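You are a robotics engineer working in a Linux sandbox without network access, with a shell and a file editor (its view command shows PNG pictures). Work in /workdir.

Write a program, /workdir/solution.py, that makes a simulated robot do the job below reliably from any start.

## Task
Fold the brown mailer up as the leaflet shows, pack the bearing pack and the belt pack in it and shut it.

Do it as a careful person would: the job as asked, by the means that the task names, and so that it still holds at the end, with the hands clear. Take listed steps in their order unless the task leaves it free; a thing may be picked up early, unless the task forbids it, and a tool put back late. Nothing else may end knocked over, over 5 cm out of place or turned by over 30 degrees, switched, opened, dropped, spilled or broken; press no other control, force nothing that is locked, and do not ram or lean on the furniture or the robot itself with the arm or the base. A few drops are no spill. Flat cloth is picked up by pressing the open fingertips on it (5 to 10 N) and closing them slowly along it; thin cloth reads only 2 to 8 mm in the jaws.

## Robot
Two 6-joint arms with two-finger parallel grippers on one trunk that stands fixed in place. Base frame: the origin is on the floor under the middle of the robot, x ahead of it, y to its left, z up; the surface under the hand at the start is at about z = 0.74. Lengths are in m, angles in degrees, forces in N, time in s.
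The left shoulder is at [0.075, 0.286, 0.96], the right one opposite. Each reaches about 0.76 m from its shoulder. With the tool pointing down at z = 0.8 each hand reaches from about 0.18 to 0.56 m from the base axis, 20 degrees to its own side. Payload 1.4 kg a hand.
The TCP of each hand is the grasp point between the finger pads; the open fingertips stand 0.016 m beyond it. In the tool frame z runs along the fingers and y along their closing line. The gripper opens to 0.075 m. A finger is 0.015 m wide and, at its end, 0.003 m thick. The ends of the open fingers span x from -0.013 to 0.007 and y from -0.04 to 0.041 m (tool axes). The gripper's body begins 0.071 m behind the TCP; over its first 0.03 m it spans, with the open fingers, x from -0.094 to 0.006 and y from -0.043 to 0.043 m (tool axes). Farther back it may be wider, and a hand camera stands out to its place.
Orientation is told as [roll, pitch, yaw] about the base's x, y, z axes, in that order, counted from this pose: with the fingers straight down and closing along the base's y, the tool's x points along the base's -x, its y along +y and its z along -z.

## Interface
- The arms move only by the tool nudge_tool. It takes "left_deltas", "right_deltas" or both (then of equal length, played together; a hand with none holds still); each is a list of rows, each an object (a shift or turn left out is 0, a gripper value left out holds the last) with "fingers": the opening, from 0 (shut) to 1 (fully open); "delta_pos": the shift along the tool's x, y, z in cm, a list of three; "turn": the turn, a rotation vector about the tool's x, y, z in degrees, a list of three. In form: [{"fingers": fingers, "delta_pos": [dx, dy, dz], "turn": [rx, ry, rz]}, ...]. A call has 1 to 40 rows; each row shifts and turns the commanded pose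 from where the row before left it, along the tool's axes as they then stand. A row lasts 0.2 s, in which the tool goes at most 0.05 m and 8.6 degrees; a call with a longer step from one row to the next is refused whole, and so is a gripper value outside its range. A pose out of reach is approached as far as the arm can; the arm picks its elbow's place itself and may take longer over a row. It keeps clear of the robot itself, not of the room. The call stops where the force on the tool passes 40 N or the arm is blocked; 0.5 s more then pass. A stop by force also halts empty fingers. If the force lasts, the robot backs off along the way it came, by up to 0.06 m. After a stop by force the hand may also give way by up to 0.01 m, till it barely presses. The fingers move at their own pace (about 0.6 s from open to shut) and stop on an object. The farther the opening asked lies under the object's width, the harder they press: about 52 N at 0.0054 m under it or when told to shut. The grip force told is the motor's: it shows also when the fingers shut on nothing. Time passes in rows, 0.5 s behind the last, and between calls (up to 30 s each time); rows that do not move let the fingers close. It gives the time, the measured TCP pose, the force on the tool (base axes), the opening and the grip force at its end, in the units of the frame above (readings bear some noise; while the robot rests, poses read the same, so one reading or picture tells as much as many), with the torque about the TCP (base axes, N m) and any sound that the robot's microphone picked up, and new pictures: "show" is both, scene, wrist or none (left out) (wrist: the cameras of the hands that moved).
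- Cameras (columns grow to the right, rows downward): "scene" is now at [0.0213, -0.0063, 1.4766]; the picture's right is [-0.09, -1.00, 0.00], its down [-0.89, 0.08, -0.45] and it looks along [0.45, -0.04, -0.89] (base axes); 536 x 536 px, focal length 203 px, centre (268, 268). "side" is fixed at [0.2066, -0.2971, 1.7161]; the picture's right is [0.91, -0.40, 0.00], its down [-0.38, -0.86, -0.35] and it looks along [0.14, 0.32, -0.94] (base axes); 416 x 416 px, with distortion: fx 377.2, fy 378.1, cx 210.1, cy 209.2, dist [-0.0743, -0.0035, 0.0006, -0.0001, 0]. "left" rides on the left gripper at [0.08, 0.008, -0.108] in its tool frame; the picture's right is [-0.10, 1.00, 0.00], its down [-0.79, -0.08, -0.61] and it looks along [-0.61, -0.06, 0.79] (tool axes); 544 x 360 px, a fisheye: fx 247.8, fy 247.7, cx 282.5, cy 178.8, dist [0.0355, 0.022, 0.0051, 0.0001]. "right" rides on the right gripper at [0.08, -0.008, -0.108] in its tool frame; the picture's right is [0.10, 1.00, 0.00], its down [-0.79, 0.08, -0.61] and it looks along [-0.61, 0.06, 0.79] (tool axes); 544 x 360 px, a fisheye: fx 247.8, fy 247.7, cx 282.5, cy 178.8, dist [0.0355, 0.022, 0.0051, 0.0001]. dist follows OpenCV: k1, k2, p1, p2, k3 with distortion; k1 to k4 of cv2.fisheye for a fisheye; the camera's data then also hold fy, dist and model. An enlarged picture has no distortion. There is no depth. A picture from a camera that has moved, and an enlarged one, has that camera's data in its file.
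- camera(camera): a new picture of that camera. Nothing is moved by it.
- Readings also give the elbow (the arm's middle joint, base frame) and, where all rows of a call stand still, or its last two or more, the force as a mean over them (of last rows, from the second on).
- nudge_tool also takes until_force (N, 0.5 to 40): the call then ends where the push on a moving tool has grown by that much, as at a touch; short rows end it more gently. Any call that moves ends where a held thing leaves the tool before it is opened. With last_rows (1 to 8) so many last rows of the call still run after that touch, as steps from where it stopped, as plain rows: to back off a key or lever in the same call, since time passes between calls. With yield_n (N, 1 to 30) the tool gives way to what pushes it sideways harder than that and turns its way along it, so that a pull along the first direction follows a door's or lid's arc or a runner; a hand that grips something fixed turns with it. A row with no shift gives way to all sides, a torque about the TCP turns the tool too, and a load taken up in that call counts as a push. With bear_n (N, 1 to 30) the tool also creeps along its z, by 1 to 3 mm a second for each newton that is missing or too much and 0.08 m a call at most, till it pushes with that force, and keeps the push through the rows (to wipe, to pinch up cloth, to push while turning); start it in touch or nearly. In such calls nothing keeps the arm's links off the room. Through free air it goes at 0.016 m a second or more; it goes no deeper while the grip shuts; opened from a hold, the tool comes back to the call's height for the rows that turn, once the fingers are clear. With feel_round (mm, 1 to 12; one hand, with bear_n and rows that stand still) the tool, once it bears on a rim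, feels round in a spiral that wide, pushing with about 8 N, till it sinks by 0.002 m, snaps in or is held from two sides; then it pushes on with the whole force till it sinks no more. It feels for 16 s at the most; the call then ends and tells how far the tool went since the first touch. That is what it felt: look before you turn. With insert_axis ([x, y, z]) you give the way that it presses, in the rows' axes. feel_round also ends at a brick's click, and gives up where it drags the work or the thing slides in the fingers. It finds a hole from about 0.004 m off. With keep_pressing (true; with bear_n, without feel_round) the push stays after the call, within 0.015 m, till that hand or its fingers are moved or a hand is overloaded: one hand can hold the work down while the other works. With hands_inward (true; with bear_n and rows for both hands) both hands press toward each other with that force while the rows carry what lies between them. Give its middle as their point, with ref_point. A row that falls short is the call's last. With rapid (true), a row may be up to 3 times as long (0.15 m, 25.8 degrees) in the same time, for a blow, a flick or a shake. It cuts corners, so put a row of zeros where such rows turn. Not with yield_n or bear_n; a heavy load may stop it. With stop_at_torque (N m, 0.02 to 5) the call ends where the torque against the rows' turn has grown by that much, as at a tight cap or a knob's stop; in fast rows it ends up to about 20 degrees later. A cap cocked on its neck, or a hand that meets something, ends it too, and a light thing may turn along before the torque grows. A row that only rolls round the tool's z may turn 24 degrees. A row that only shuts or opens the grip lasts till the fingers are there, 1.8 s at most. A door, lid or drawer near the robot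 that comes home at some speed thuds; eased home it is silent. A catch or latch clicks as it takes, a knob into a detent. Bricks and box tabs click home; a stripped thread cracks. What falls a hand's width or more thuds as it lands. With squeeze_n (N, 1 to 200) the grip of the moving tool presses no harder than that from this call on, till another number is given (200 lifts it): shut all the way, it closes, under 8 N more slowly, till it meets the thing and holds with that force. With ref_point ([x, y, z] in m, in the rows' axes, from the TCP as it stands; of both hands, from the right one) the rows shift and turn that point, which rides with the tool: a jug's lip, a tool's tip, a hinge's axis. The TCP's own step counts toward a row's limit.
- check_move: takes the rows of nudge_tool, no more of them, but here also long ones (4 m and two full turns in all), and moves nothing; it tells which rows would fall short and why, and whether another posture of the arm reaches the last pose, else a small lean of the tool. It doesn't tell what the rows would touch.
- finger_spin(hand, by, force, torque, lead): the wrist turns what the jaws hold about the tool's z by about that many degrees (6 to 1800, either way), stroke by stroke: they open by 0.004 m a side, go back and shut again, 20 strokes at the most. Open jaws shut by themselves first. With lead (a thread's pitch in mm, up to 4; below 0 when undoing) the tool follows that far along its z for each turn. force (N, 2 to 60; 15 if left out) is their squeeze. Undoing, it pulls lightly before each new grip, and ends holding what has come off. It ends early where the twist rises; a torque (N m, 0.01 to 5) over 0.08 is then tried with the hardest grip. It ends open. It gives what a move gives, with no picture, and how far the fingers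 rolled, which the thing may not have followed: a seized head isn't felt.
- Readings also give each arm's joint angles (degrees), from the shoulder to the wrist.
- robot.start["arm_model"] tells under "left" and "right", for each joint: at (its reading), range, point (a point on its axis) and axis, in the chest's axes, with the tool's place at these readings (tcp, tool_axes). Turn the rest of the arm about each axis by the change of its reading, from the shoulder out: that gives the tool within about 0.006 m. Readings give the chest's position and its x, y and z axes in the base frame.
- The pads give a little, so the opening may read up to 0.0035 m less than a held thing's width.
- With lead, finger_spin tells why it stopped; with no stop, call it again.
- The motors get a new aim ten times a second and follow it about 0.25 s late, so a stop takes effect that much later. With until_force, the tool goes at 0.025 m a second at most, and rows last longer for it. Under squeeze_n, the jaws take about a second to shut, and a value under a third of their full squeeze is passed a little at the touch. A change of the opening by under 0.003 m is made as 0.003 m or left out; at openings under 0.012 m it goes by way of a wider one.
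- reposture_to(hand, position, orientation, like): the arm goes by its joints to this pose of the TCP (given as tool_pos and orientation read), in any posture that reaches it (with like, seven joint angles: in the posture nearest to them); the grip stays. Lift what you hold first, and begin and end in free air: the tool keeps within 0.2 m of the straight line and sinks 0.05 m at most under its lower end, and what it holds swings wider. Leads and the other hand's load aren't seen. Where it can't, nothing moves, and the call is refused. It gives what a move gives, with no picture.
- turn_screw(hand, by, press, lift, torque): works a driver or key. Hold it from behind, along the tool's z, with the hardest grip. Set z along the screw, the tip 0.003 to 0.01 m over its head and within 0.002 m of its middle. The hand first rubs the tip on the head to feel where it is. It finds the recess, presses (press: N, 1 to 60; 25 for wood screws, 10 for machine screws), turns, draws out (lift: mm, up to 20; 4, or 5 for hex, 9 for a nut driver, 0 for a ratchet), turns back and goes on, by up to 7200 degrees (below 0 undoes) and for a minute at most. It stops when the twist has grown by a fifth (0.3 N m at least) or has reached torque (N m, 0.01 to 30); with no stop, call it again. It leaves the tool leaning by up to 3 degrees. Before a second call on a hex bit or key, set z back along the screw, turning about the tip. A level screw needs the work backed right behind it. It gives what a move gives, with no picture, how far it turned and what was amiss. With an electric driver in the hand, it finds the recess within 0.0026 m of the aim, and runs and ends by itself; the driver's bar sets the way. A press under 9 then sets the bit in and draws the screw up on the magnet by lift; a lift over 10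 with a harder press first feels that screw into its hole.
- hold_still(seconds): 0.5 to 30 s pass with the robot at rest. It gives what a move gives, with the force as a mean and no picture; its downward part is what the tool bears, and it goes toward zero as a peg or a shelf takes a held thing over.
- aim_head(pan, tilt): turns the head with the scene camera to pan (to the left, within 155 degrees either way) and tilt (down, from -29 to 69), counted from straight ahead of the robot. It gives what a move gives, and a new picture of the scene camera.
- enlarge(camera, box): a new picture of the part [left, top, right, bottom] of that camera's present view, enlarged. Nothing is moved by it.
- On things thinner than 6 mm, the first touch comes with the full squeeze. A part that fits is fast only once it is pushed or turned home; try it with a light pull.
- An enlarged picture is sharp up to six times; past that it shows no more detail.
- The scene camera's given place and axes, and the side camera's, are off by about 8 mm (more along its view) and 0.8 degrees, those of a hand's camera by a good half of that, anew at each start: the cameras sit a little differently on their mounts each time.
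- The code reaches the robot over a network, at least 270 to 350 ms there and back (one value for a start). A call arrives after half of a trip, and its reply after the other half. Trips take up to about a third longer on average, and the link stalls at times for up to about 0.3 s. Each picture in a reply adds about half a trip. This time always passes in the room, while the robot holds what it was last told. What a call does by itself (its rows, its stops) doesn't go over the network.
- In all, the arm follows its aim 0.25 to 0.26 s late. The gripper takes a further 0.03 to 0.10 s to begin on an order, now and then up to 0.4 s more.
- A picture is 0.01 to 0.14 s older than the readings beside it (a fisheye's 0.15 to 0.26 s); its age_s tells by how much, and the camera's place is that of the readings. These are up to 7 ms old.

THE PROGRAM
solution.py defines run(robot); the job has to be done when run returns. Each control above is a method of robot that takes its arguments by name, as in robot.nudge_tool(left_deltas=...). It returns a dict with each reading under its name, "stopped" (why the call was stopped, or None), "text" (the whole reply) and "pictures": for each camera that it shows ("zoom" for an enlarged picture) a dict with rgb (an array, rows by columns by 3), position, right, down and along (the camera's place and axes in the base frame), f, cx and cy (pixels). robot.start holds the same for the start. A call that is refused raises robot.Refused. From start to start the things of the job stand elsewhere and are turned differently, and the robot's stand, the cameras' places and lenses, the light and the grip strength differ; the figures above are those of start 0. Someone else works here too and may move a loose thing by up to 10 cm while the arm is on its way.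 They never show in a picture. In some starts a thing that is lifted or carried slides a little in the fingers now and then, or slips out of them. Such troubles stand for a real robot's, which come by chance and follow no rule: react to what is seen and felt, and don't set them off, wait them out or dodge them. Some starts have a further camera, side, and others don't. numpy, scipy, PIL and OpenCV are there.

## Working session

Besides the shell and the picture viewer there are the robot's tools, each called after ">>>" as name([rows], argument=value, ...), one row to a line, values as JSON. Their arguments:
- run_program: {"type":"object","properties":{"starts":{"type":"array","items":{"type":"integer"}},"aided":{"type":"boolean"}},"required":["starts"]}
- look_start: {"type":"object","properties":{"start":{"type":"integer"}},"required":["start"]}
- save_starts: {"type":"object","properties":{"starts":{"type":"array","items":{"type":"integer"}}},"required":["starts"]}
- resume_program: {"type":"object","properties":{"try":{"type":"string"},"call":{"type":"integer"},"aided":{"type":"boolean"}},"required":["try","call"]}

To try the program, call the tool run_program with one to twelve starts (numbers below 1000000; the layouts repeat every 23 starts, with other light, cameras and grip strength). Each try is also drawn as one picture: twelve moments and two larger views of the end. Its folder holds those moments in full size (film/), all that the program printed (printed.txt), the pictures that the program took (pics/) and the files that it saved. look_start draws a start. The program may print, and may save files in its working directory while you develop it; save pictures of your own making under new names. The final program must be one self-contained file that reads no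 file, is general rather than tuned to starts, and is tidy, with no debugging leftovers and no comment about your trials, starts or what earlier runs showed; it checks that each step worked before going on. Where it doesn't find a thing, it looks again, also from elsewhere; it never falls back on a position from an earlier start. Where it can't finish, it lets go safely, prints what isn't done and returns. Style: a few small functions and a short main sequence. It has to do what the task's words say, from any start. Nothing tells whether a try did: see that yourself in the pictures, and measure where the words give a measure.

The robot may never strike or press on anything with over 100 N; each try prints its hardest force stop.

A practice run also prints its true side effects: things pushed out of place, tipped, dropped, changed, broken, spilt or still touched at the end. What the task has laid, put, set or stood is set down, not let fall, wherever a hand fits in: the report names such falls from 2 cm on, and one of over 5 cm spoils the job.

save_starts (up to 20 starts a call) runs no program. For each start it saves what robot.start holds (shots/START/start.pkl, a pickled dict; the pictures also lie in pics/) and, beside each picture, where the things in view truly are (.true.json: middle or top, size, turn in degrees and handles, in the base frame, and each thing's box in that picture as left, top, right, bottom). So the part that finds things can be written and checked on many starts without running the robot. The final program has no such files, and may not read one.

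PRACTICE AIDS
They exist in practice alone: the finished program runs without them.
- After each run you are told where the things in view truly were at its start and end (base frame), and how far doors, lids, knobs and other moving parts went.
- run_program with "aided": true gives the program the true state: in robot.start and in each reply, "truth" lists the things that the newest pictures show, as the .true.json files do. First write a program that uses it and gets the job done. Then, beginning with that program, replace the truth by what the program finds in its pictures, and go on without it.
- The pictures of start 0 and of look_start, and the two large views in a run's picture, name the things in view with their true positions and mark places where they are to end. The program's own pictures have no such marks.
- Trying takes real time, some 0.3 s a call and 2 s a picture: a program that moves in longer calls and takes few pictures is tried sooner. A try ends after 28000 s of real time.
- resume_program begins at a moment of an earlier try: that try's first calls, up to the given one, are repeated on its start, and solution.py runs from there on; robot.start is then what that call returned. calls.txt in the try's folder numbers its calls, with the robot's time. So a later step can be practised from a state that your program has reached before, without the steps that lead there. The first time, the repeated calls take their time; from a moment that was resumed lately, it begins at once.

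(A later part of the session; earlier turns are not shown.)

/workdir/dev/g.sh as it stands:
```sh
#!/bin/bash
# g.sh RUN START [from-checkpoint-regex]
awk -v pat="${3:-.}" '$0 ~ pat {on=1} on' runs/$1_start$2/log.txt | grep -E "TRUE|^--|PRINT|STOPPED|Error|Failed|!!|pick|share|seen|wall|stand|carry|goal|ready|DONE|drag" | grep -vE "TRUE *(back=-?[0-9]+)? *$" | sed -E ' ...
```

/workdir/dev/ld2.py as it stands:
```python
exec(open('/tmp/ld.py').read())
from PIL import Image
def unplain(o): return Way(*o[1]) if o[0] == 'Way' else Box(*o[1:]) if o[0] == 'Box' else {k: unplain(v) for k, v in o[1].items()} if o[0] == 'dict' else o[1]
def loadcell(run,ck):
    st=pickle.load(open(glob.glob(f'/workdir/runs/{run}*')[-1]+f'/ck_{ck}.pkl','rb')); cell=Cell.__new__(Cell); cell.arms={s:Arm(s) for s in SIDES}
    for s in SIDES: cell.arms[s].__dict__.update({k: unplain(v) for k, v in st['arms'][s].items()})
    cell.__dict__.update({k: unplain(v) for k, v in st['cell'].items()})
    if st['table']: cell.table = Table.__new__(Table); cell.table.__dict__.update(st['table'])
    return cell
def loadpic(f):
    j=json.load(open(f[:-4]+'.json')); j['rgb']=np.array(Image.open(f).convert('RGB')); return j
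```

```bash
cd /workdir; awk '/fold two ears in fold_ears 1 13/{on=1} on' runs/092_start64/log.txt | head -40 | cut -c1-190; ls runs/092_start64/ runs/092_start64/film | head -40; cat dev/pic.py
```

```text
-- fold two ears in fold_ears 1 13
== checkpoint pre6_124 call 124 t 330
125 335s l aim [-50. -62.  94.] err [-0.5  1.9  2.1] F [-1.  0.  5.] o 48.4 
126 338s l aim [-38. -54.  34.] err [-1.2 -2.1  1.1] F [-3. -3.  3.] o 2.3 g 59
127 339s l aim [-38. -54.  34.] err [-4.1 -6.5 -2.9] F [ 1.  2. 18.] o 2.3 g 59
  [128] TRUE [0.398, 0.073, 0.742] 2.0 tilt 0 back=85 front=91
  seen [395.3  80.7 742.3] 2.6 lid=9 back=84
  stand lid up 84 9
129 344s r aim [160.  55. 115.] err [-2.5 -2.9 -1.1] F [ 3. -8.  0.] o 74.9 
130 347s r aim [ 54.  55. 115.] err [-0.9  5.4  1.5] F [ 3. -7.  0.] o 2.0 g 59
131 349s r aim [ 54.  55. 115.] err [-1.4  4.9 -0.4] F [  5. -10.   3.] o 2.0 g 59
132 352s r aim [170.  55. 115.] err [ 2.8  0.  -6. ] F [-1.  9. -2.] o 57.7 
  [133] TRUE back=87 lid=2
134 356s r aim [172. 106.  39.] err [-1.8 -1.6 -0.3] F [ -0. -12.   2.] o 0.0 
135 364s r aim [83. 21. 29.] err [-6.5 -2.4  3. ] F [ 4. -3.  2.] o 0.0 
136 368s r aim [192.  39.  51.] err [ 2.2 -1.  -1.9] F [-1.  6. -3.] o 0.0 
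137 372s r aim [211.  47.  50.] err [ 0.7 -5.  -5.7] F [ 0.  5. -4.] o 0.0 
138 377s r aim [54. 38. 26.] err [-6.   6.9  7.6] F [ 5. -6.  3.] o 0.0 
139 381s r aim [177.  25.  54.] err [ 1.3 -0.8 -2.2] F [-3.  5. -4.] o 0.0 
140 383s r aim [ 178. -103.   44.] err [ 0.  -0.6 -1.7] F [-0.  5. -3.] o 0.0 
141 388s r aim [ 54. -36.  25.] err [-1.7  4.1  2.5] F [-3.  6. -1.] o 0.0 
142 392s r aim [177. -23.  51.] err [-0.1  1.4  0.2] F [-3.  5. -3.] o 0.0 
144 398s l aim [-52. -59.  94.] err [-2.  -1.8 -1.4] F [ 1. -1. -4.] o 35.5 
  [146] TRUE [0.398, 0.073, 0.741] 2.0 tilt 0 front=80 tuck=-1
  seen [395.4  80.9 742.3] 2.6 lid=2 back=80 front=80 frontER=86 backER=15
PRINT fold two ears in: the result is not as it should be
-- fold two ears in fold_ears 1 12
== checkpoint pre6_146 call 146 t 402
147 408s l aim [-50. -62.  94.] err [ 1.2 -0.5 -1.1] F [-1. -0.  4.] o 48.4 
148 411s l aim [-38. -54.  34.] err [-2.5 -3.2 -2.4] F [-2. -5.  2.] o 2.3 g 59
149 413s l aim [-38. -54.  34.] err [-5.1 -8.7 -6.4] F [ 1.  3. 15.] o 2.3 g 59
  [150] TRUE [0.395, 0.073, 0.742] 3.0 tilt 0 back=79 front=91 backER=16 frontER=86
  seen [392.1  81.  742.3] 3.7 lid=2 back=79
151 417s r aim [172. 106.  39.] err [-1.5 -4.8 -5.8] F [  1. -11.   1.] o 0.0 
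152 425s r aim [83. 21. 29.] err [-4.   0.5  2.2] F [ 3. -3.  3.] o 0.0 
153 429s r aim [192.  39.  51.] err [ 0.3 -3.3 -4.8] F [-2.  5. -4.] o 0.0 
154 433s r aim [211.  47.  50.] err [ 0.4 -2.1 -4.8] F [-0.  7. -5.] o 0.0 
155 439s r aim [54. 38. 26.] err [-5.7  7.9  8.7] F [ 5. -6.  3.] o 0.0 
156 442s r aim [177.  25.  54.] err [ 1.4 -0.8 -1.6] F [-3.  5. -3.] o 0.0 
157 444s r aim [ 178. -103.   44.] err [-1.2 -0.8 -1.8] F [-1.  5. -3.] o 0.0 
runs/092_start64/:
calls.txt
ck_cal.pkl
ck_j0.pkl
ck_j1.pkl
ck_j2.pkl
ck_j3.pkl
ck_j4.pkl
ck_j5.pkl
ck_pre1_57.pkl
ck_pre2_67.pkl
ck_pre3_76.pkl
ck_pre4_95.pkl
ck_pre5_112.pkl
ck_pre6_124.pkl
ck_pre6_146.pkl
ck_pre6_163.pkl
ck_pre6_180.pkl
ck_stop.pkl
film
film.png
log.txt
pics
printed.txt
solution.py
truths.pkl

runs/092_start64/film:
00_0s.png
01_25s.png
02_49s.png
03_78s.png
04_106s.png
05_139s.png
06_190s.png
07_241s.png
08_311s.png
09_388s.png
10_485s.png
11_587s.png
"""python3 dev/pic.py RUN c1,c2,..|a-b [cols w] : zoom pictures by call number -> /tmp/a.png"""
import sys,glob,os,numpy as np
from PIL import Image,ImageDraw
def bycall(run,kind='zoom'):
    d=glob.glob(f'/workdir/runs/{run}*')[0]
    calls=[int(l.split()[0].strip(':')) for l in open(d+'/calls.txt') if 'enlarge' in l]; pics=sorted(glob.glob(d+'/pics/*_zoom.png'))
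    return dict(zip(calls[-len(pics):],pics))
if __name__=='__main__':
    items=[]; args=sys.argv[1:]
    while args and not (args[0].isdigit() and len(args[0])==1):
        m=bycall(args[0])
        for part in args[1].split(','):
            a,_,b=part.partition('-'); items+=[(f'{args[0][-2:]}:{n}',f) for n,f in m.items() if int(a)<=n<=int(b or a)]
        args=args[2:]
    cols=int(args[0]) if args else 3; w=int(args[1]) if len(args)>1 else 480
    W=Image.new('RGB',(cols*w,w*-(-len(items)//cols)))
    for k,(n,f) in enumerate(items):
        i=Image.open(f).convert('RGB'); i=i.resize((w,int(i.height*w/i.width)),Image.LANCZOS)
        a=np.array(i)/255.; i=Image.fromarray((np.clip(a*1.25,0,1)**0.75*255).astype('uint8'))
        ImageDraw.Draw(i).text((3,3),n,fill=(255,255,0)); W.paste(i,((k%cols)*w,k//cols*w))
    W.save('/tmp/a.png'); print([n for n,_ in items])
```

```bash
cd /workdir; python3 dev/pic.py 092_start64 128,133,146,150 2 600
```

```text
['64:128', '64:133', '64:146', '64:150']
```

View /tmp/a.png

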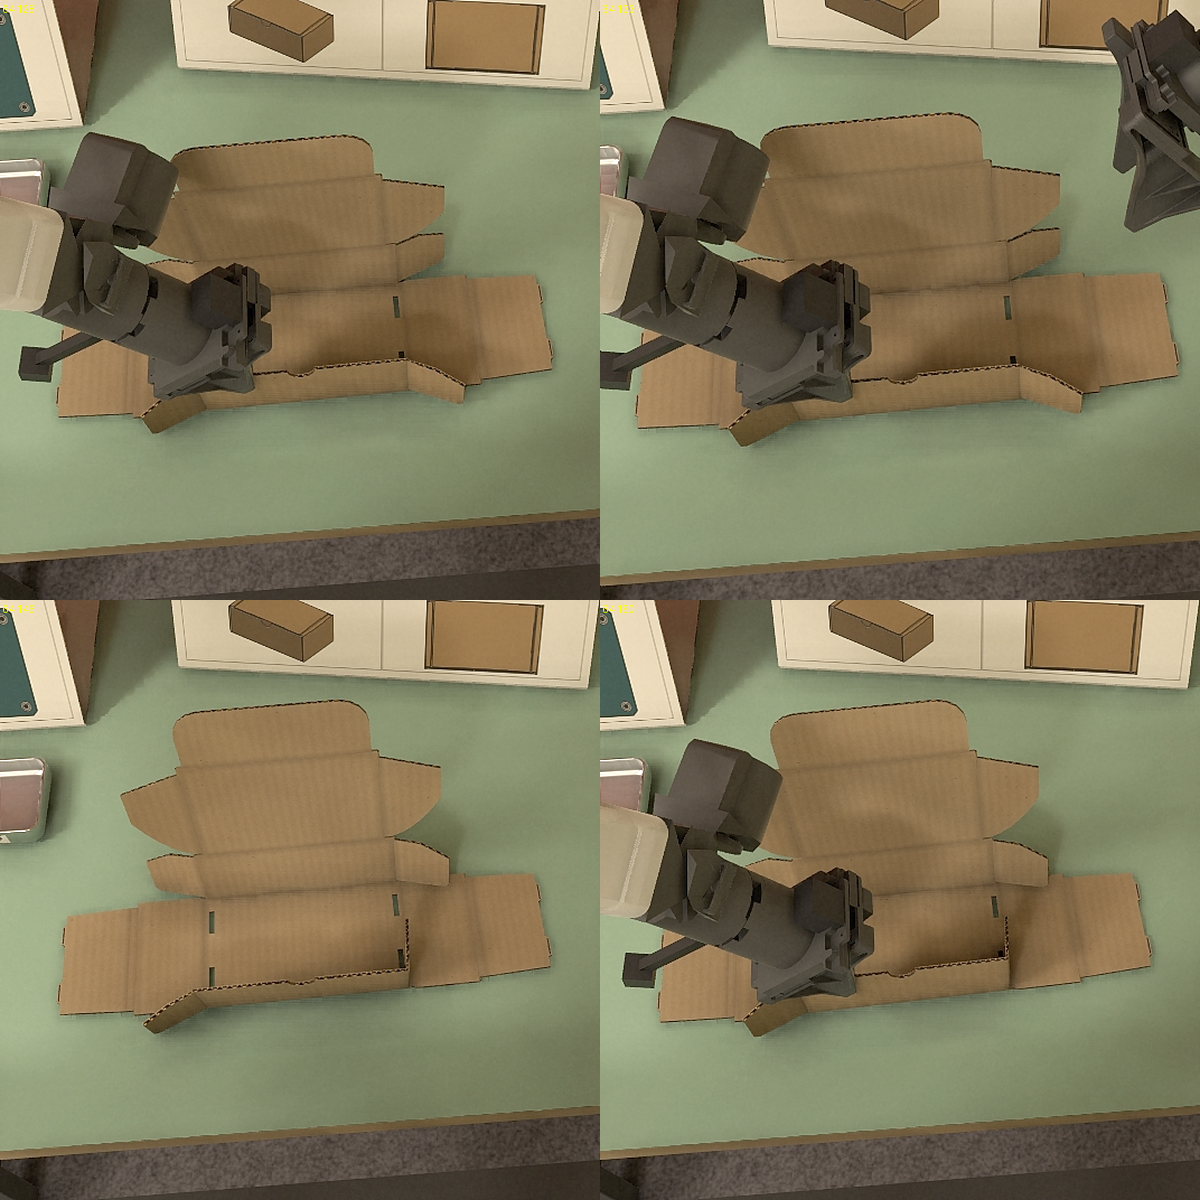

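View /workdir/runs/092_start64/film/09_388s.png

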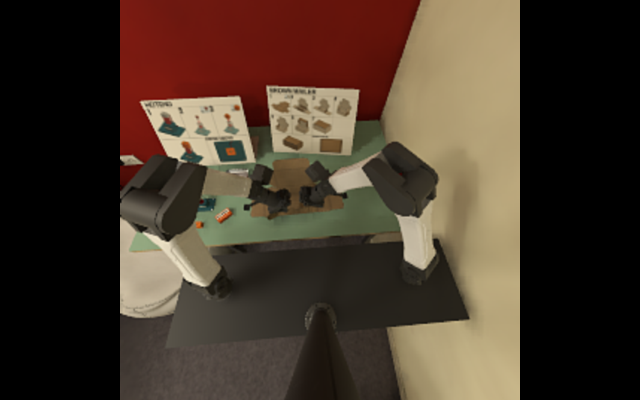

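```bash
cd /workdir; W=150 dev/g.sh 092 66 | head -30; awk '/crease the lid/{on=1} on' runs/092_start66/log.txt | head -14 | cut -c1-250; grep -n "short" runs/092_start66/calls.txt | head -3 | cut -c1-400; cat src/45_table.py src/50_setup.py
```

```text
 [3] TRUE [0.434, 0.018, 0.741] 238.0 tilt 0 back=-0
 ready [433.4 9. 739.8] -123 edge 181 inward -1 end -433 {'belt pack': (array([ 378., -318.]), 67), 'bearing pack': (array([388., 268.]), 125)} sighti
 goal [346.3 2.1 739.8] -41 3
 goal [416.3 1.2 739.8] -11 3
 goal [396.8 41.5 739.8] -1 7
 goal [436.5 20.9 739.8] -1 3
 pick belt pack 1 18 [ 378.3 -317.9]
 pick bearing pack -1 0 [386.6 268.2]
 goal [346.3 2.1 739.8] -41 3
 drag -1 (530+48j) (338+146j)
 [58] TRUE [0.278, 0.083, 0.742] 259.0 tilt 0 
 seen [280.2 75.9 739.8] -101.8 
 drag 1 (242-105j) (485-121j)
 !! 60 None ["right hand out of reach, approached as far as the arm can: row 7 (row 7: the arm would meet the robot's body; short by 0.004 m and 0.0 d
PRINT crease the lid: a move was cut short: out of reach
 !! 61 None ["right hand out of reach, approached as far as the arm can: row 1 (row 1: the arm would meet the robot's body; short by 0.009 m and 1.0 d
 [64] TRUE [0.278, 0.082, 0.742] 259.0 tilt 0 
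 seen [280.1 75.6 739.8] -102.0 lid=-2
 goal [346.3 2.1 739.8] -41 3
 drag 1 (241-105j) (484-122j)
 !! 66 None ["right hand out of reach, approached as far as the arm can: row 7 (row 7: the arm would meet the robot's body; short by 0.005 m and 0.0 d
PRINT crease the lid: a move was cut short: out of reach
 !! 67 None ["right hand out of reach, approached as far as the arm can: row 1 (row 1: the arm would meet the robot's body; short by 0.008 m and 2.0 d
 seen [280.3 75.1 739.8] -102.0 lid=-1
 goal [346.3 2.1 739.8] -41 3
 drag 1 (242-106j) (485-123j)
 !! 72 None ["right hand out of reach, approached as far as the arm can: row 7 (row 7: the arm would meet the robot's body; short by 0.004 m and 0.0 d
PRINT crease the lid: a move was cut short: out of reach
 !! 73 None ["right hand out of reach, approached as far as the arm can: row 1 (row 1: the arm would meet the robot's body; short by 0.009 m and 2.0 d
 [76] TRUE [0.279, 0.081, 0.742] 259.0 tilt 0 
PRINT crease the lid: a move was cut short: out of reach
  !! 61 None ["right hand out of reach, approached as far as the arm can: row 1 (row 1: the arm would meet the robot's body; short by 0.009 m and 1.0 degrees)"]
  [64] TRUE [0.278, 0.082, 0.742] 259.0 tilt 0 
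  seen [280.1  75.6 739.8] -102.0 lid=-2
  goal [346.3   2.1 739.8] -41 3
  drag 1 (241-105j) (484-122j)
  !! 66 None ["right hand out of reach, approached as far as the arm can: row 7 (row 7: the arm would meet the robot's body; short by 0.005 m and 0.0 degrees)"]
PRINT crease the lid: a move was cut short: out of reach
  !! 67 None ["right hand out of reach, approached as far as the arm can: row 1 (row 1: the arm would meet the robot's body; short by 0.008 m and 2.0 degrees)"]
  [70] TRUE 
  seen [280.3  75.1 739.8] -102.0 lid=-1
  goal [346.3   2.1 739.8] -41 3
  drag 1 (242-106j) (485-123j)
  !! 72 None ["right hand out of reach, approached as far as the arm can: row 7 (row 7: the arm would meet the robot's body; short by 0.004 m and 0.0 degrees)"]
# ---------------------------------------------------------------- the table, and dragging the mailer about on it
# Places on the table are complex numbers here.

def flat(points):
    return points[..., 0] + 1j * points[..., 1]


def raised(place, height):
    return np.stack(np.broadcast_arrays(np.real(place), np.imag(place), height), -1)


class Table:
    """The table's front edge and right end, and the room on it."""

    def __init__(self, views, box):
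        green = np.any([is_table(*from_above(view, box.origin[2])) for view in views], 0).astype('uint8')
        _, labels, stats, _ = cv2.connectedComponentsWithStats(cv2.morphologyEx(green, cv2.MORPH_OPEN, np.ones((5, 5))))
        top = labels == 1 + stats[1:, cv2.CC_STAT_AREA].argmax()
        hull = flat(cv2.convexHull(GRID[top].astype('float32'))[:, 0].astype(float))
        sides = np.roll(hull, -1) - hull
        inward = 1j * sides / abs(sides)
        front = (abs(sides) * ((hull / inward).real > 0)).argmax()
        self.inward, self.edge = inward[front], (hull[front] / inward[front]).real - CELL / 2
        self.end = np.percentile((flat(GRID[top]) / self.inward).imag, 0.3)
        under_card = np.isfinite(box.first_hit(box.origin + 1e5 * Z, np.c_[GRID.reshape(-1, 2), np.zeros(top.size)]))
        self.free = top | (self.depth(flat(GRID)) < 8) | (cv2.dilate(under_card.reshape(top.shape).astype('uint8'), np.ones((7, 7))) > 0)
        self.clear(0, 0)

    def depth(self, places):
        """How far behind the front edge."""
        return (places / self.inward).real - self.edge

    def from_end(self, places):
        """How far to the left of the right end, where a wall stands."""
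        return (places / self.inward).imag - self.end

    def clear(self, place, radius):
        self.free |= abs(flat(GRID) - place) < radius
        outside, inside = (cv2.distanceTransform(mask.astype('uint8'), cv2.DIST_L2, 5) for mask in (self.free, ~self.free))
        self.distances = CELL * (outside - inside)

    def room(self, places, height=0):
        """How far it is to the nearest thing that is not to be moved; such things are low, or lean away."""
        index = [np.clip(((part - first) / CELL + 0.5).astype(int), 0, size - 1)
                 for part, first, size in zip((places.real, places.imag), GRID[0, 0], GRID.shape)]
        return np.minimum(self.distances[tuple(index)] + 0.25 * height, self.from_end(places))


GYRATION, DRAG_FORCE, CARD_FRICTION = 150, 6, 0.35
DRAG_SPOTS = np.array([complex(x, y) for x in range(-180, 181, 30) for y in range(-30, 31, 30) if abs(x) != 90] +
                      [complex(x, y) for x in range(-60, 61, 30) for y in (-85, 80, 125, 155, 185)])


def footprint(box):
    """Points of the mailer's outline seen from above, from its centre of mass."""
    hull = cv2.convexHull(box.local(box.edges()[0])[:, :2].astype('float32'))[:, 0]
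    return flat(border(cv2.approxPolyDP(hull, 3, True)[:, 0].astype(float), 22)[0] - box.middle())


def centre_and_turn(box):
    return flat(box.point(box.middle())), flat(box.axes[:, 0])


def room_for(cell, places):
    return np.min([cell.table.room(places)] + [abs(places - flat(pack.origin)) - 40 for pack in cell.packs.values()], 0)


def way_to_go(centre, turn, goal):
    """About how far the mailer has yet to be dragged; turning it also shifts it."""
    goal_centre, goal_turn = centre_and_turn(goal)
    shift, swing = abs(centre - goal_centre), 125 * abs(np.angle(turn / goal_turn))
    return np.maximum(shift, swing) + 0.3 * (shift + swing)


def plan_stroke(cell, goal):
    """The best stroke of one fingertip, behind which the card trails: the hand, the tip's path and the mailer after it."""
    table, box = cell.table, cell.box
    centre, turn = centre_and_turn(box)
    spots = DRAG_SPOTS[(DRAG_SPOTS.imag < 40) | (box.folds.get('back', 0) < 5)]
    lever = (spots - flat(box.middle()))[:, None, None]
    pull, length = np.exp(1j * np.radians(np.arange(0, 360, 15)))[:, None], np.r_[0:320:10]
    rate = (pull * lever.conj()).imag / (abs(lever) ** 2 + GYRATION ** 2) + 1e-9
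    turns = turn * np.exp(1j * rate * length)
    centres = centre + (pull - 1j * rate * lever) * (turns - turn) / (1j * rate)
    tips = centres + turns * lever
    rooms = np.min([room_for(cell, centres + turns * point) for point in footprint(box)], 0)
    safe = ((rooms >= min(14, rooms[0, 0, 0] - 3)) & (table.depth(centres) > min(60, table.depth(centre) - 3))
            & (table.depth(tips) > 12) & (table.from_end(tips) > 90))
    costs = []
    for arm in cell.arms.values():
        reach = tips - flat(arm.shoulder)
        fine = safe & (abs(reach) > 220) & (abs(reach) < 620) & (table.room(tips + 60 * reach / abs(reach)) > 25)
        for height, force in ((45, 0), (CARD, DRAG_FORCE)):
            fine[fine] = arm.margin(reaching(arm, raised(tips[fine], box.origin[2] + height), force * raised(CARD_FRICTION * (pull * turns)[fine], -1))) > 4
        costs.append(np.where(np.cumprod(fine, -1), way_to_go(centres, turns, goal) + 0.03 * length + 0.01 * abs(reach), np.inf))
    hand, spot, way, end = np.unravel_index(np.argmin(costs), np.shape(costs))
    if end == 0:
        raise Failed('there is no room to move the mailer')
    after = box.changed((0, 0, np.degrees(np.angle(turns[spot, way, end] / turn))))
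    after.origin += raised(centres[spot, way, end] - centre_and_turn(after)[0], 0)
    return SIDES[hand], tips[spot, way, :end + 1], after


def reaching(arm, point, force=NO_FORCE):
    """A way to a point with the sail away from the shoulder, leaning back as far as the distance needs.  Takes arrays too."""
    reach = flat(point - arm.shoulder)
    angles = np.stack([np.angle(reach, deg=True) - 90, np.interp(abs(reach), (430, 630), (0, 38))], -1)
    return Way(point, Rotation.from_euler('ZX', angles, degrees=True).as_matrix() @ tool(), force, SHUT)


def drag(cell, side, path):
    """Presses a fingertip on the card and draws it along the path."""
    arm = cell.arms[side]
    points = [raised(place, cell.box.origin[2] + CARD) for place in (*path, 1.6 * path[-1] - 0.6 * path[-2])]
    cell.fly({side: [reaching(arm, points[0] + 45 * Z)]})
    cell.move(side, *[reaching(arm, points[0] + height * Z, -force * Z) for height, force in ((10, 0), (0, 0), (0, 0), (0, DRAG_FORCE))], pace=12)
    offset = (arm.pose()[0] - points[0]) * (1, 1, 0)
    cell.move(side, *[reaching(arm, b + offset, DRAG_FORCE * (CARD_FRICTION * unit(b - a) - Z)) for a, b in zip(points, points[1:])],
              reaching(arm, points[-1] + offset, DRAG_FORCE * (CARD_FRICTION * unit(points[-1] - points[-2]) - Z)),
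              reaching(arm, points[-1] + offset), reaching(arm, points[-1] + offset + 45 * Z), pace=15)
    cell.park(side)


def drag_toward(cell, goal):
    side, path, after = plan_stroke(cell, goal)
    drag(cell, side, path)
    cell.box = after
    cell.track()


# ---------------------------------------------------------------- getting ready

def find_blank(cell):
    """Finds the flat blank from the head, turning the head to other directions if need be."""
    for pan in (None, -10, -50, 30):
        if pan is not None:
            cell.head = View(cell.robot.aim_head(pan=pan, tilt=62)['pictures']['scene'])
        share, box = search_mailer(cell.overview(), Box((400, 0, 740), 0))
        if share > 0.5:
            view = cell.look(box.point(MIDDLE), 270)
            sighting = sight_blank(view, box)
            if sighting:
                cell.sightings.append((box, view, *sighting))
                return recalibrate(cell)
    raise Failed('the flat mailer was not found')


def recalibrate(cell):
    last = cell.sightings[-1][0]
    cell.head_errors, cell.box = adjust(cell.sightings, cell.arms, cell.head_errors, 740)
    cell.sightings = [(cell.box if box is last else box, *rest) for box, *rest in cell.sightings]
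    for arm in cell.arms.values():
        arm.aim = Way(*arm.pose())


LOOKOUTS = [((50, -50, 140), tool(0, 0, 0)), ((110, -20, 120), tool(10, 0, 35)), ((70, 10, 110), tool(90, 35, 0)),
            ((50, -70, 120), tool(55, 0, -15)), ((30, -70, 130), tool(-5, 30, 0))]


def calibrate(cell, side):
    """Looks at the blank from the hand in several postures and fits the arm's errors."""
    arm = cell.arms[side]
    toward = (cell.box.point(MIDDLE) - arm.shoulder) * (1, 1, 0)
    spot = arm.shoulder + unit(toward) * np.clip(np.linalg.norm(toward) - 30, 360, 450)
    frame = Box((*spot[:2], cell.box.origin[2]), bearing(*toward[:2]) - 40 * side)
    for point, axes in LOOKOUTS:
        Hand(cell, side, frame).fly(Way(vec(*point), axes, grip=OPEN))
        view = cell.look_from_hand(side)
        sighting = sight_blank(view, cell.box)
        if sighting:
            cell.sightings.append((cell.box, view, *sighting))
            if sum(view.arm is arm for _, view, *_ in cell.sightings) == 1:
                recalibrate(cell)
    cell.park(side)
    recalibrate(cell)


def get_ready(cell):
    for side in SIDES:
        cell.repose(side)
    find_blank(cell)
    for side in SIDES:
        calibrate(cell, side)
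    views = [view.correct(view.arm.errors) for _, view, *_ in cell.sightings if view.arm] + [cell.overview()]
    cell.table = Table(views, cell.box)
    find_packs(cell, views, PACKS)
```

```bash
cd /workdir; sed -n '58,62p' runs/092_start66/calls.txt | cut -c1-300; cat dev/tb.py | head -50; grep -h "would meet" runs/09*/log.txt runs/08*/log.txt | cut -c1-200 | sed -E 's/[0-9]+ None//' | sort | uniq -c | sort -rn | head
```

```text
58 118.5 s enlarge
59 121.6 s nudge_tool
60 123.9 s nudge_tool
61 124.9 s nudge_tool
62 126.5 s reposture_to
exec(open('/workdir/dev/ld2.py').read())
def posed(view, box):
    probe, nudge = copy.copy(view), np.zeros(6)
    def residuals(nudge):
        probe.eye, probe.axes = view.eye + nudge[:3], spin(nudge[3:]) @ view.axes
        return np.r_[misfit(probe, points, match), nudge / (15, 15, 15, 4, 4, 4)]
    for reach in (40, 25, 12, 6, 3, 3):
        match = match_outline(probe, box, reach, is_table); points = edge_points(box, match)
        nudge = least_squares(residuals, nudge, loss='cauchy', f_scale=max(0.7, reach / 5)).x
        errors = residuals(nudge)[:-6]
    good = abs(errors) < 1.5
    probe.q = (int(good.sum()), round(float(good.mean()),2) if len(good) else 0); probe.nudge = nudge
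    return probe
def setup_views(run):
    d = glob.glob(f'/workdir/runs/{run}')[0]; cell = loadcell(run, 'cal'); n = pickle.load(open(d + '/ck_cal.pkl', 'rb'))['n']
    fs = sorted(glob.glob(d + '/pics/*.png')); fs = [f for f in fs if not os.path.basename(f).startswith('000')]
    wrist = [f for f in fs if f.endswith(('left.png', 'right.png'))][:10]; scene = [f for f in fs if f.endswith('scene.png') and f > wrist[-1]][0]
    views = [posed(View(loadpic(f)), cell.box) for f in wrist] + [View(loadpic(scene)).correct(cell.head_errors)]
    return cell, views
def table_image(table, views, box):
    count = np.sum([is_table(*from_above(v, box.origin[2])) for v in views], 0)
    im = np.zeros(count.shape + (3,), 'uint8'); im[..., 1] = np.clip(count * 50 + 60 * (count > 0), 0, 255); im[..., 2] = 150 * (table.distances > 0)
    im[(abs(table.depth(flat(GRID))) < 2) | (abs(table.from_end(flat(GRID))) < 2)] = (255, 0, 0)
    return im[::-1, ::-1]
if __name__ == '__main__':
    ims = []
    for run in sys.argv[1:]:
        cell, views = setup_views(run); t = Table(views, cell.box)
        print(run, f'edge {t.edge:.0f} inward {np.angle(t.inward, deg=True):.1f} end {t.end:.0f}', [v.q for v in views[:-1]])
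        ims.append(table_image(t, views, cell.box))
    while len(ims) % 3: ims.append(0 * ims[0])
    Image.fromarray(np.vstack([np.hstack(ims[i:i + 3]) for i in range(0, len(ims), 3)])).save('/tmp/a.png')
      3   !!  ["right hand out of reach, approached as far as the arm can: row 7 (row 7: the arm would meet the robot's body; short by 0.004 m and 0.0 degrees)"]
      2   !!  ["right hand out of reach, approached as far as the arm can: row 1 (row 1: the arm would meet the robot's body; short by 0.009 m and 2.0 degrees)"]
      1   !!  ["right hand out of reach, approached as far as the arm can: row 7 (row 7: the arm would meet the robot's body; short by 0.005 m and 0.0 degrees)"]
      1   !!  ["right hand out of reach, approached as far as the arm can: row 4 (row 4: the arm would meet the robot's body; short by 0.003 m and 0.0 degrees)"]
      1   !!  ["right hand out of reach, approached as far as the arm can: row 11 (row 11: the arm would meet the robot's body; short by 0.004 m and 1.0 degrees)"]
      1   !!  ["right hand out of reach, approached as far as the arm can: row 1 (row 1: the arm would meet the robot's body; short by 0.025 m and 0.0 degrees)"]
      1   !!  ["right hand out of reach, approached as far as the arm can: row 1 (row 1: the arm would meet the robot's body; short by 0.014 m and 1.0 degrees)"]
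      1   !!  ["right hand out of reach, approached as far as the arm can: row 1 (row 1: the arm would meet the robot's body; short by 0.009 m and 1.0 degrees)"]
      1   !!  ["right hand out of reach, approached as far as the arm can: row 1 (row 1: the arm would meet the robot's body; short by 0.008 m and 2.0 degrees)"]
      1   !!  ["right hand out of reach, approached as far as the arm can: row 1 (row 1: the arm would meet the robot's body; short by 0.003 m and 1.0 degrees)"]
```

```bash
cd /workdir; W=200 dev/g.sh 092 61 "lift the front" | head -40; W=200 dev/g.sh 092 56 "fold the back wall" | head -12;  W=200 dev/g.sh 092 56 | grep -E "pick|PRINT|ready"; cat src/70_packs.py
```

```text
-- lift the front wall lift_front_wall -1 12
 [132] TRUE [0.353, -0.041, 0.756] -40.0 tilt 16 back=16
 [134] TRUE [0.353, -0.042, 0.757] -40.0 tilt 17 back=17
 [136] TRUE [0.352, -0.04, 0.741] -41.0 tilt 0 back=18 front=22 lid=11
 [138] TRUE [0.353, -0.04, 0.741] -41.0 tilt 0 back=18 front=56
 [140] TRUE [0.353, -0.04, 0.741] -42.0 tilt 0 back=18 front=46
 [142] TRUE back=18 front=32
 [146] TRUE [0.353, -0.04, 0.742] -42.0 tilt 0 back=18
 seen [358.8 -43.9 742.1] -42.3 lid=10 front=30
-- fold the front wall up fold_front_wall -1 9
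 [156] TRUE [0.356, -0.041, 0.758] -42.0 tilt 18 back=18 front=81 frontEL=-32 frontER=-32
 seen [360.7 -44.2 742.1] -42.6 back=-2 front=120
 goal [382.5 39.1 742.1] -1 9
 carry
 [163] TRUE [0.274, -0.353, 0.862] -80.0 tilt 33 back=40 front=93 lid=19 backEL=1 innerR=2 outerR=4 rimR=2
 seen [ 285.3 -430.8 742.1] -58.5 lid=22 back=-8 front=106
 carry
 !! 166 stopped in row 9 (right hand): the arm was blocked (forearm on something outside); the commanded pose is now the measured one []
PRINT fold the back wall up: a move was cut short: stopped in row 9 (right hand): the arm was blocked (forearm on something outside); the commanded pose is now the measured one
 !! 167 stopped in row 8 (right hand): the arm was blocked; the commanded pose is now the measured one []
 [170] TRUE [0.307, -0.273, 0.797] -40.0 tilt 35 back=24 front=81 lid=12 frontER=-29 outerL=1 outerR=3 rimL=1
 seen [ 283. -399.1 742.1] -52.0 lid=50 back=114
 goal [392.2 18.9 742.1] -1 9
 carry
PRINT fold the back wall up: the right hand cannot reach its work
 seen [ 291.7 -372.5 742.1] -54.6 lid=30 back=107
 goal [392.2 18.9 742.1] -1 9
 carry
 !! 174 stopped in row 11 (right hand): the arm was blocked (forearm on something outside); the commanded pose is now the measured one []
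PRINT fold the back wall up: a move was cut short: stopped in row 11 (right hand): the arm was blocked (forearm on something outside); the commanded pose is now the measured one
 !! 175 stopped in row 9 (right hand): the arm was blocked (forearm on something outside); the commanded pose is now the measured one []
 [178] TRUE [0.311, -0.279, 0.741] -33.0 tilt 0 back=22 frontER=-24 outerR=0 rimR=1
 seen [ 301.6 -363.9 742.1] -52.6 lid=84 back=107
 goal [392.2 18.9 742.1] -1 9
 carry
 !! 179 stopped in row 9 (right hand): the arm was blocked; the commanded pose is now the measured one []
PRINT fold the back wall up: a move was cut short: stopped in row 9 (right hand): the arm was blocked; the commanded pose is now the measured one
 !! 180 stopped in row 8 (right hand): the arm was blocked; the commanded pose is now the measured one []
 seen [ 306.3 -359.9 742.1] -44.4 lid=83 back=105
STOPPED Traceback (most recent call last):
-- fold the back wall up fold_back_wall 1 10
 !! 157 stopped in row 40 (right hand): the arm was blocked (hand on something outside); the commanded pose is now the measured one []
PRINT fold the back wall up: a move was cut short: stopped in row 40 (right hand): the arm was blocked (hand on something outside); the commanded pose is now the measured one
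 [162] TRUE [0.415, 0.013, 0.741] -17.0 tilt 0 front=75 backER=-8
 seen [407.9 12.8 742.3] -16.4 lid=15 back=80 front=75
-- fold the back wall up fold_back_wall 1 10
 [168] TRUE back=156 lid=-3 backEL=-50 backER=-50
 [170] TRUE [0.415, 0.013, 0.742] -17.0 tilt 0 backEL=-36 backER=-27
 seen [407.8 12.7 742.3] -16.4 lid=1 back=93
 goal [408.6 51.9 742.3] 0 11
 carry
 [181] TRUE [0.412, 0.057, 0.742] 0.0 tilt 0 front=80
 ready [437.5 -62.2 742.3] 130 edge 274 inward 0 end -432 {'belt pack': (array([ 460., -285.]), 0), 'bearing pack': (array([398., 256.]), 141)} sightings 11
 pick belt pack 1 18 [ 462.5 -285. ]
 pick bearing pack -1 0 [397.3 254.1]
PRINT fold the back wall up: a move was cut short: stopped in row 40 (right hand): the arm was blocked (hand on something outside); the commanded pose is now the measured one
 pick belt pack 1 33 [ 554.9 -325.7]
PRINT belt pack: the right hand cannot reach its work
PRINT belt pack: the right hand cannot reach its work
PRINT belt pack: the right hand cannot reach its work
PRINT belt pack: the right hand cannot reach its work
# ---------------------------------------------------------------- the packs
# A pack is gripped across its width, with the hand leaning along its length.

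LEANS, PACKING_LEAN = (0, 18, 33, 40), 33


def over_pack(lean, height, grip=None):
    return Way(vec(0, 0, height), tool(90, lean), grip=grip)


def reach_down(lean):
    return lambda hand, helper=None: hand.move(over_pack(lean, 70, OPEN), over_pack(lean, 8))


def grasp_comfort(cell, side, lean, frames):
    """The hand's comfort over some places of a pack.  It is less where the hand leans toward the mailer."""
    camera = flat(frames.origin + side * (100 + 1.5 * lean) * frames.axes[..., 0])
    apart = abs(camera - flat(cell.box.origin)) if cell.box.folds.get('back', 0) > 45 else np.inf
    return np.minimum(comfort(cell, Method(reach_down(lean), side), frames), np.maximum((apart - 150) / 3, ENOUGH - 1))


def grasp_frame(cell, name, side, lean):
    """The pack's frame, turned end for end if that suits the hand better, and the hand's comfort there."""
    frames = [cell.packs[name].changed((0, 0, turn)) for turn in (0, 180)]
    comforts = grasp_comfort(cell, side, lean, stacked(frames))
    return frames[comforts.argmax()], comforts.max()


def find_packs(cell, views, names):
    """Notes where those of the named packs lie that the views show.  Tells whether they showed all."""
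    found = {name: sight_pack(views, PACKS[name], cell.box.origin[2]) for name in names}
    for name in filter(found.get, names):
        if name not in cell.packs:
            cell.table.clear(flat(found[name].origin), 65)
        cell.packs[name] = found[name]
    return all(found.values())


def look_for_pack(cell, name):
    """Looks where a pack lay last, then from the parked hands, then all over the table."""
    def views():
        if name in cell.packs:
            yield cell.look(cell.packs[name].origin, 200)
        yield from map(cell.look_from_hand, SIDES)
        yield from (cell.look(vec(420, y, cell.box.origin[2]), 300) for y in (0, -350, 350))
        for side in SIDES:
            for x, y in ((330, 420), (430, 300), (330, 150)):
                cell.fly({side: [Way(vec(x, -y * side, 980), POINTING_DOWN, grip=OPEN)]})
                yield cell.look_from_hand(side)
            cell.park(side)

    if not any(find_packs(cell, [view], [name]) for view in views()):
        raise Failed(f'the {name} was not found')
    cell.park(*SIDES)


def check_hold(hand, name):
    if abs(hand.arm.opening - PACKS[name].width) > 7:
        raise Failed(f'the {name} is not in the hand')


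def pick_up(cell, name, side, lean):
    """Goes over the pack till the hand's camera shows it right below, and lifts it."""
    for _ in range(4):
        hand = Hand(cell, side, grasp_frame(cell, name, side, lean)[0])
        hand.fly(over_pack(lean, 70, OPEN))
        if not find_packs(cell, [cell.look_from_hand(side)], [name]):
            raise Failed(f'the {name} is not where it was')
        if np.linalg.norm(cell.packs[name].origin - hand.frame.origin) < 25:
            break
    hand = Hand(cell, side, grasp_frame(cell, name, side, lean)[0])
    hand.move(over_pack(lean, 35), over_pack(lean, 20), over_pack(lean, 3), over_pack(lean, 3), pace=12)
    hand.move(over_pack(lean, 3, SHUT), over_pack(lean, 3))
    check_hold(hand, name)
    hand.move(over_pack(lean, 38))


def set_down(hand, name, lean, height):
    """Carries the held pack over the origin of the hand's frame, at a height, and lowers it there."""
    hand.move(over_pack(lean, height), pace=35)
    check_hold(hand, name)
    hand.move(over_pack(lean, 15), over_pack(lean, 2), over_pack(lean, 2), pace=12)
    hand.move(over_pack(lean, 2, PACKS[name].width + 12), over_pack(lean, 2))
    hand.move(over_pack(lean, max(height, 70)))
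    hand.park()
    hand.cell.packs[name] = hand.frame


def put_aside(cell, name, route, least=-1000):
    """Moves a pack to a free spot as far as need be from the mailer's route, and turns it handily for packing."""
    places = flat(GRID[::5, ::5]).ravel()
    others = [abs(places - flat(pack.origin)) - 50 for other, pack in cell.packs.items() if other != name]
    places = places[(np.min([cell.table.room(places), *others], 0) > 50) & (cell.table.depth(places) > 45)]
    places, turns = (part.ravel() for part in np.meshgrid(places, np.exp(1j * np.radians([-70, -35, 0, 35, 70]))))
    worth = np.minimum(abs(places[:, None] - route).min(1), 335) - 0.1 * abs(places - flat(cell.packs[name].origin))
    plans = []
    for side in SIDES:
        frames = frames_at(cell, places, side * turns * (flat(cell.arms[side].shoulder) - places))
        for_packing = grasp_comfort(cell, side, PACKING_LEAN, frames)
        for lean in LEANS:
            ease = np.minimum(np.minimum(for_packing, grasp_comfort(cell, side, lean, frames)), grasp_frame(cell, name, side, lean)[1])
            scores = np.where(ease > ENOUGH + 1, worth + 4 * np.minimum(ease, 10) - lean / 2, -np.inf)
            plans.append((scores.max(), side, lean, frame_of(frames, scores.argmax())))
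    score, side, lean, spot = max(plans, key=lambda plan: plan[0])
    if score > least:
        pick_up(cell, name, side, lean)
        hand = Hand(cell, side, spot)
        hand.fly(over_pack(lean, 38))
        set_down(hand, name, lean, 38)


def make_room(cell, jobs):
    """Puts aside the packs that lie where the flat blank has to go."""
    trial, route, jobs = copy.copy(cell), [centre_and_turn(cell.box)[0]], jobs[1:]
    trial.packs = {}
    while jobs:
        goal, count = best_place(trial, jobs)
        route.append(centre_and_turn(goal)[0])
        trial.box, jobs = goal.changed(folds={name: fold for job in jobs[:count] for name, fold in job.folds.items()}), jobs[count:]
    for name, pack in list(cell.packs.items()):
        apart = abs(flat(pack.origin) - np.array(route)).min()
        if apart < 295:
            look_for_pack(cell, name)
            put_aside(cell, name, np.array(route), apart + 20)
    return True


def reach_berths(hand, helper):
    hand.move(*[Way(vec(x, 0, height), tool(0, PACKING_LEAN), grip=60) for x in (-30, 30) for height in (5, 85)])


def is_packed(cell, name):
    """Whether a pack's colour is seen inside the mailer."""
    view, pack = cell.look(cell.box.origin, 150), PACKS[name]
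    points = cell.box.point([(x, y, CARD + PACK_HEIGHT) for x in range(-76, 77, 2) for y in range(-48, 49, 2)])
    return 4 * pack.is_its_colour(*view.sample(view.project(points))).sum() > 0.15 * pack.length * pack.width


def draw_from_wall(hand):
    hand.press(PACK_HEIGHT * Z, tool(90, 33), 4, SHUT)
    hand.move(*[Way(vec(x, 0, PACK_HEIGHT), tool(90, 33), vec(1.5, 0, -4)) for x in (10, 80)], pace=12)
    hand.leave(50)


def make_handy(cell, name):
    """Finds a pack, shifts it if no hand can grip it well where it lies, and returns the hand that is to pack it."""
    def best_hand():
        return max((grasp_frame(cell, name, side, PACKING_LEAN)[1], side) for side in SIDES)

    look_for_pack(cell, name)
    if best_hand()[0] < ENOUGH + 2 and cell.table.from_end(flat(cell.packs[name].origin)) < 100:
        draw_from_wall(Hand(cell, RIGHT, Box(cell.packs[name].origin, np.angle(cell.table.inward, deg=True) + 180)))
        look_for_pack(cell, name)
    if best_hand()[0] < ENOUGH:
        put_aside(cell, name, flat(cell.box.origin[None]))
    if best_hand()[0] < 0:
        raise Failed(f'the {name} is out of reach')
    return best_hand()[1]


def stow(cell, jobs):
    """Fetches a pack and lays it in the mailer, carrying it low and round the lid.  Tells whether it lies there."""
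    name = jobs[0].name
    if not is_packed(cell, name):
        side = make_handy(cell, name)
        bring_within_reach(cell, [jobs[0]._replace(methods=[Method(reach_berths, side)]), *jobs[1:]])
        pick_up(cell, name, side, PACKING_LEAN)
        x, y, _ = cell.box.local(cell.packs[name].origin)
        round_lid = ([(np.sign(x) * 250, 60, 38)] if y > 60 else []) + [(np.sign(x) * 190, -10, 38)]
        ways = [placed(cell.box, side, Way(vec(*point) * (side, 1, 1), tool(0, PACKING_LEAN))) for point in round_lid]
        cell.fly({side: [way for way in ways if cell.arms[side].margin(way) > 2] or [cell.parking(side)]})
        cell.track()
        cell.move(side, cell.arms[side].aim._replace(tip=cell.arms[side].aim.tip * (1, 1, 0) + (cell.box.origin[2] + 85) * Z))
        set_down(Hand(cell, side, Box(cell.box.point((PACKS[name].berth, 0, CARD)), cell.box.heading - 90 * side)), name, PACKING_LEAN, 82)
        cell.track()
        if not is_packed(cell, name):
            return False
    cell.packs.pop(name, None)
    return True
```

```bash
cd /workdir; for s in 56 62; do awk '/fold_back_wall/{on=1} on' runs/092_start$s/log.txt | head -22 | cut -c1-140; done; awk '/fold_back_wall/{on=1} on' runs/092_start46/log.txt | head -16 | cut -c1-170; cat dev/hook.py | sed -n 1,200p | grep -n "!!" | cut -c1-250
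```

```text
-- fold the back wall up fold_back_wall 1 10
== checkpoint pre5_153 call 153 t 402
154 408s l aim [-165.    0.   45.] err [ 3.2 -0.1 -2.2] F [-0. -9.  1.] o 59.5 
155 410s l aim [-165.    0.    5.] err [ 0.1 -6.4 -5.4] F [-1.  2. 20.] o 59.5 
156 414s r aim [165. 218.  51.] err [ 3.8 -1.4 -6.6] F [ 0. -8.  3.] o 0.0 
  !! 157 stopped in row 40 (right hand): the arm was blocked (hand on something outside); the commanded pose is now the measured one []
PRINT fold the back wall up: a move was cut short: stopped in row 40 (right hand): the arm was blocked (hand on something outside); the comm
158 426s r aim [108.   1. 163.] err [  2.8  -3.7 -12.3] F [-1. -1. -3.] o 0.0 
159 429s l aim [-250.   -2.  115.] err [-3.1 -4.  -8.3] F [-0. -0. -3.] o 74.5 
  [162] TRUE [0.415, 0.013, 0.741] -17.0 tilt 0 front=75 backER=-8
  seen [407.9  12.8 742.3] -16.4 lid=15 back=80 front=75
-- fold the back wall up fold_back_wall 1 10
== checkpoint pre5_162 call 162 t 433
163 438s l aim [-165.   -0.   45.] err [-2.9 -3.4 -0.6] F [ 1. -8.  1.] o 59.5 
164 441s l aim [-165.   -0.    5.] err [-2.8 -5.8 -5.6] F [-2.  3. 20.] o 59.3 
165 445s r aim [165. 218.  51.] err [-0.2  0.1 -1.7] F [ 0. -7.  2.] o 0.0 
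167 455s r aim [55. 19. 20.] err [  6.5 -17.8  -2.3] F [ 1.  7. 31.] o 0.0 
  [168] TRUE back=156 lid=-3 backEL=-50 backER=-50
169 463s r aim [165.  82.  69.] err [ 1.9 -2.5 -3.9] F [-2.  5. -2.] o 0.0 
  [170] TRUE [0.415, 0.013, 0.742] -17.0 tilt 0 backEL=-36 backER=-27
172 469s l aim [-208.   -0.   60.] err [-3.   1.4 -3. ] F [ 1.  0. -4.] o 59.5 
  [174] TRUE 
-- fold the back wall up fold_back_wall 1 17
== checkpoint pre5_113 call 113 t 304
114 309s l aim [-165.   -0.   45.] err [-0.7 -1.  -1.8] F [ 1. -9.  1.] o 59.4 
115 312s l aim [-165.   -0.    5.] err [-2.4 -6.7 -4.6] F [-0.  2. 21.] o 59.4 
116 316s r aim [165. 218.  51.] err [-1.   0.6 -2.1] F [ 0. -8.  3.] o 0.0 
  !! 117 stopped in row 40 (right hand): the arm was blocked (hand on something outside); the commanded pose is now the measured one []
PRINT fold the back wall up: a move was cut short: stopped in row 40 (right hand): the arm was blocked (hand on something outside); the comm
118 328s r aim [111.   3. 162.] err [ 2.4 -3.6 -9.7] F [-0. -1. -4.] o 0.0 
119 332s l aim [-254.   -3.  115.] err [-1.9 -1.8 -7.6] F [ 3. -8. -2.] o 74.6 
  [122] TRUE [0.409, -0.012, 0.742] -22.0 tilt 0 lid=12 backER=-9
  seen [413.2 -10.5 742.4] -21.3 lid=14 back=81
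-- fold the back wall up fold_back_wall 1 8
== checkpoint pre5_122 call 122 t 335
123 341s l aim [-165.    0.   45.] err [-1.3  0.6 -1.3] F [ 3. -9.  1.] o 59.4 
124 344s l aim [-165.    0.    5.] err [-1.5 -4.3 -4. ] F [-1.  3. 20.] o 59.4 
125 347s r aim [165. 218.  51.] err [-0.6 -1.4 -0.5] F [ 0. -6.  3.] o 0.0 
127 357s r aim [55. 19. 20.] err [  7.  -18.1   1.9] F [ 3.  7. 32.] o 0.0 
  [128] TRUE [0.409, -0.012, 0.741] -22.0 tilt 0 back=156 front=78 lid=-6 backEL=-52 backER=-52
129 365s r aim [165.  82.  69.] err [ 1.5 -1.8 -2.9] F [-1.  6. -3.] o 0.0 
  [130] TRUE [0.409, -0.012, 0.742] -22.0 tilt 0 backEL=-36 backER=-27 frontER=-30
132 371s l aim [-208.   -0.   60.] err [-1.5 -2.3 -1.2] F [ 1. -2. -4.] o 59.4 
  [134] TRUE 
-- fold the back wall up fold_back_wall -1 10
== checkpoint pre5_142 call 142 t 360
143 366s r aim [165.   0.  45.] err [ 3.  -0.5 -3.8] F [ 2. -6.  1.] o 60.5 
144 369s r aim [165.   0.   5.] err [ 7.7 -2.6 -4. ] F [ 0.  2. 22.] o 60.5 
145 372s l aim [-165.  218.   51.] err [ 4.8 -6.  -7.6] F [ 2. -8.  2.] o 0.0 
147 382s l aim [-55.  19.  20.] err [ -9.7 -49.4 -16. ] F [ 0.  8. 26.] o 0.0 
  [148] TRUE [0.391, 0.074, 0.742] 2.0 tilt 1 front=72 lid=136 tuck=-69 frontEL=-17 innerR=1 outerL=1 outerR=-2 wingL=-3 wingR=-3
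149 390s l aim [-165.   82.   69.] err [ 0.1 -4.3 -4.3] F [-2.  9. -3.] o 0.0 
  [150] TRUE [0.39, 0.075, 0.742] 2.0 tilt 0 backER=-1 frontER=-26 wingL=1 wingR=-1
152 396s r aim [208.  -0.  60.] err [ 3.3  0.  -2.2] F [-1. -0. -4.] o 60.5 
  [154] TRUE front=75 tuck=-36 frontEL=-23
  seen [392.7  72.8 743.5] 1.4 lid=52 back=54 front=75
PRINT fold the back wall up: the result is not as it should be
-- fold the back wall up fold_back_wall -1 13
== checkpoint pre5_154 call 154 t 400
155 405s r aim [165.   0.  45.] err [ 3.7  1.1 -3.8] F [ 2. -5.  2.] o 60.5 
17:            if ex or r['stopped']: log('  !!', s.n, r['stopped'], ex)
```

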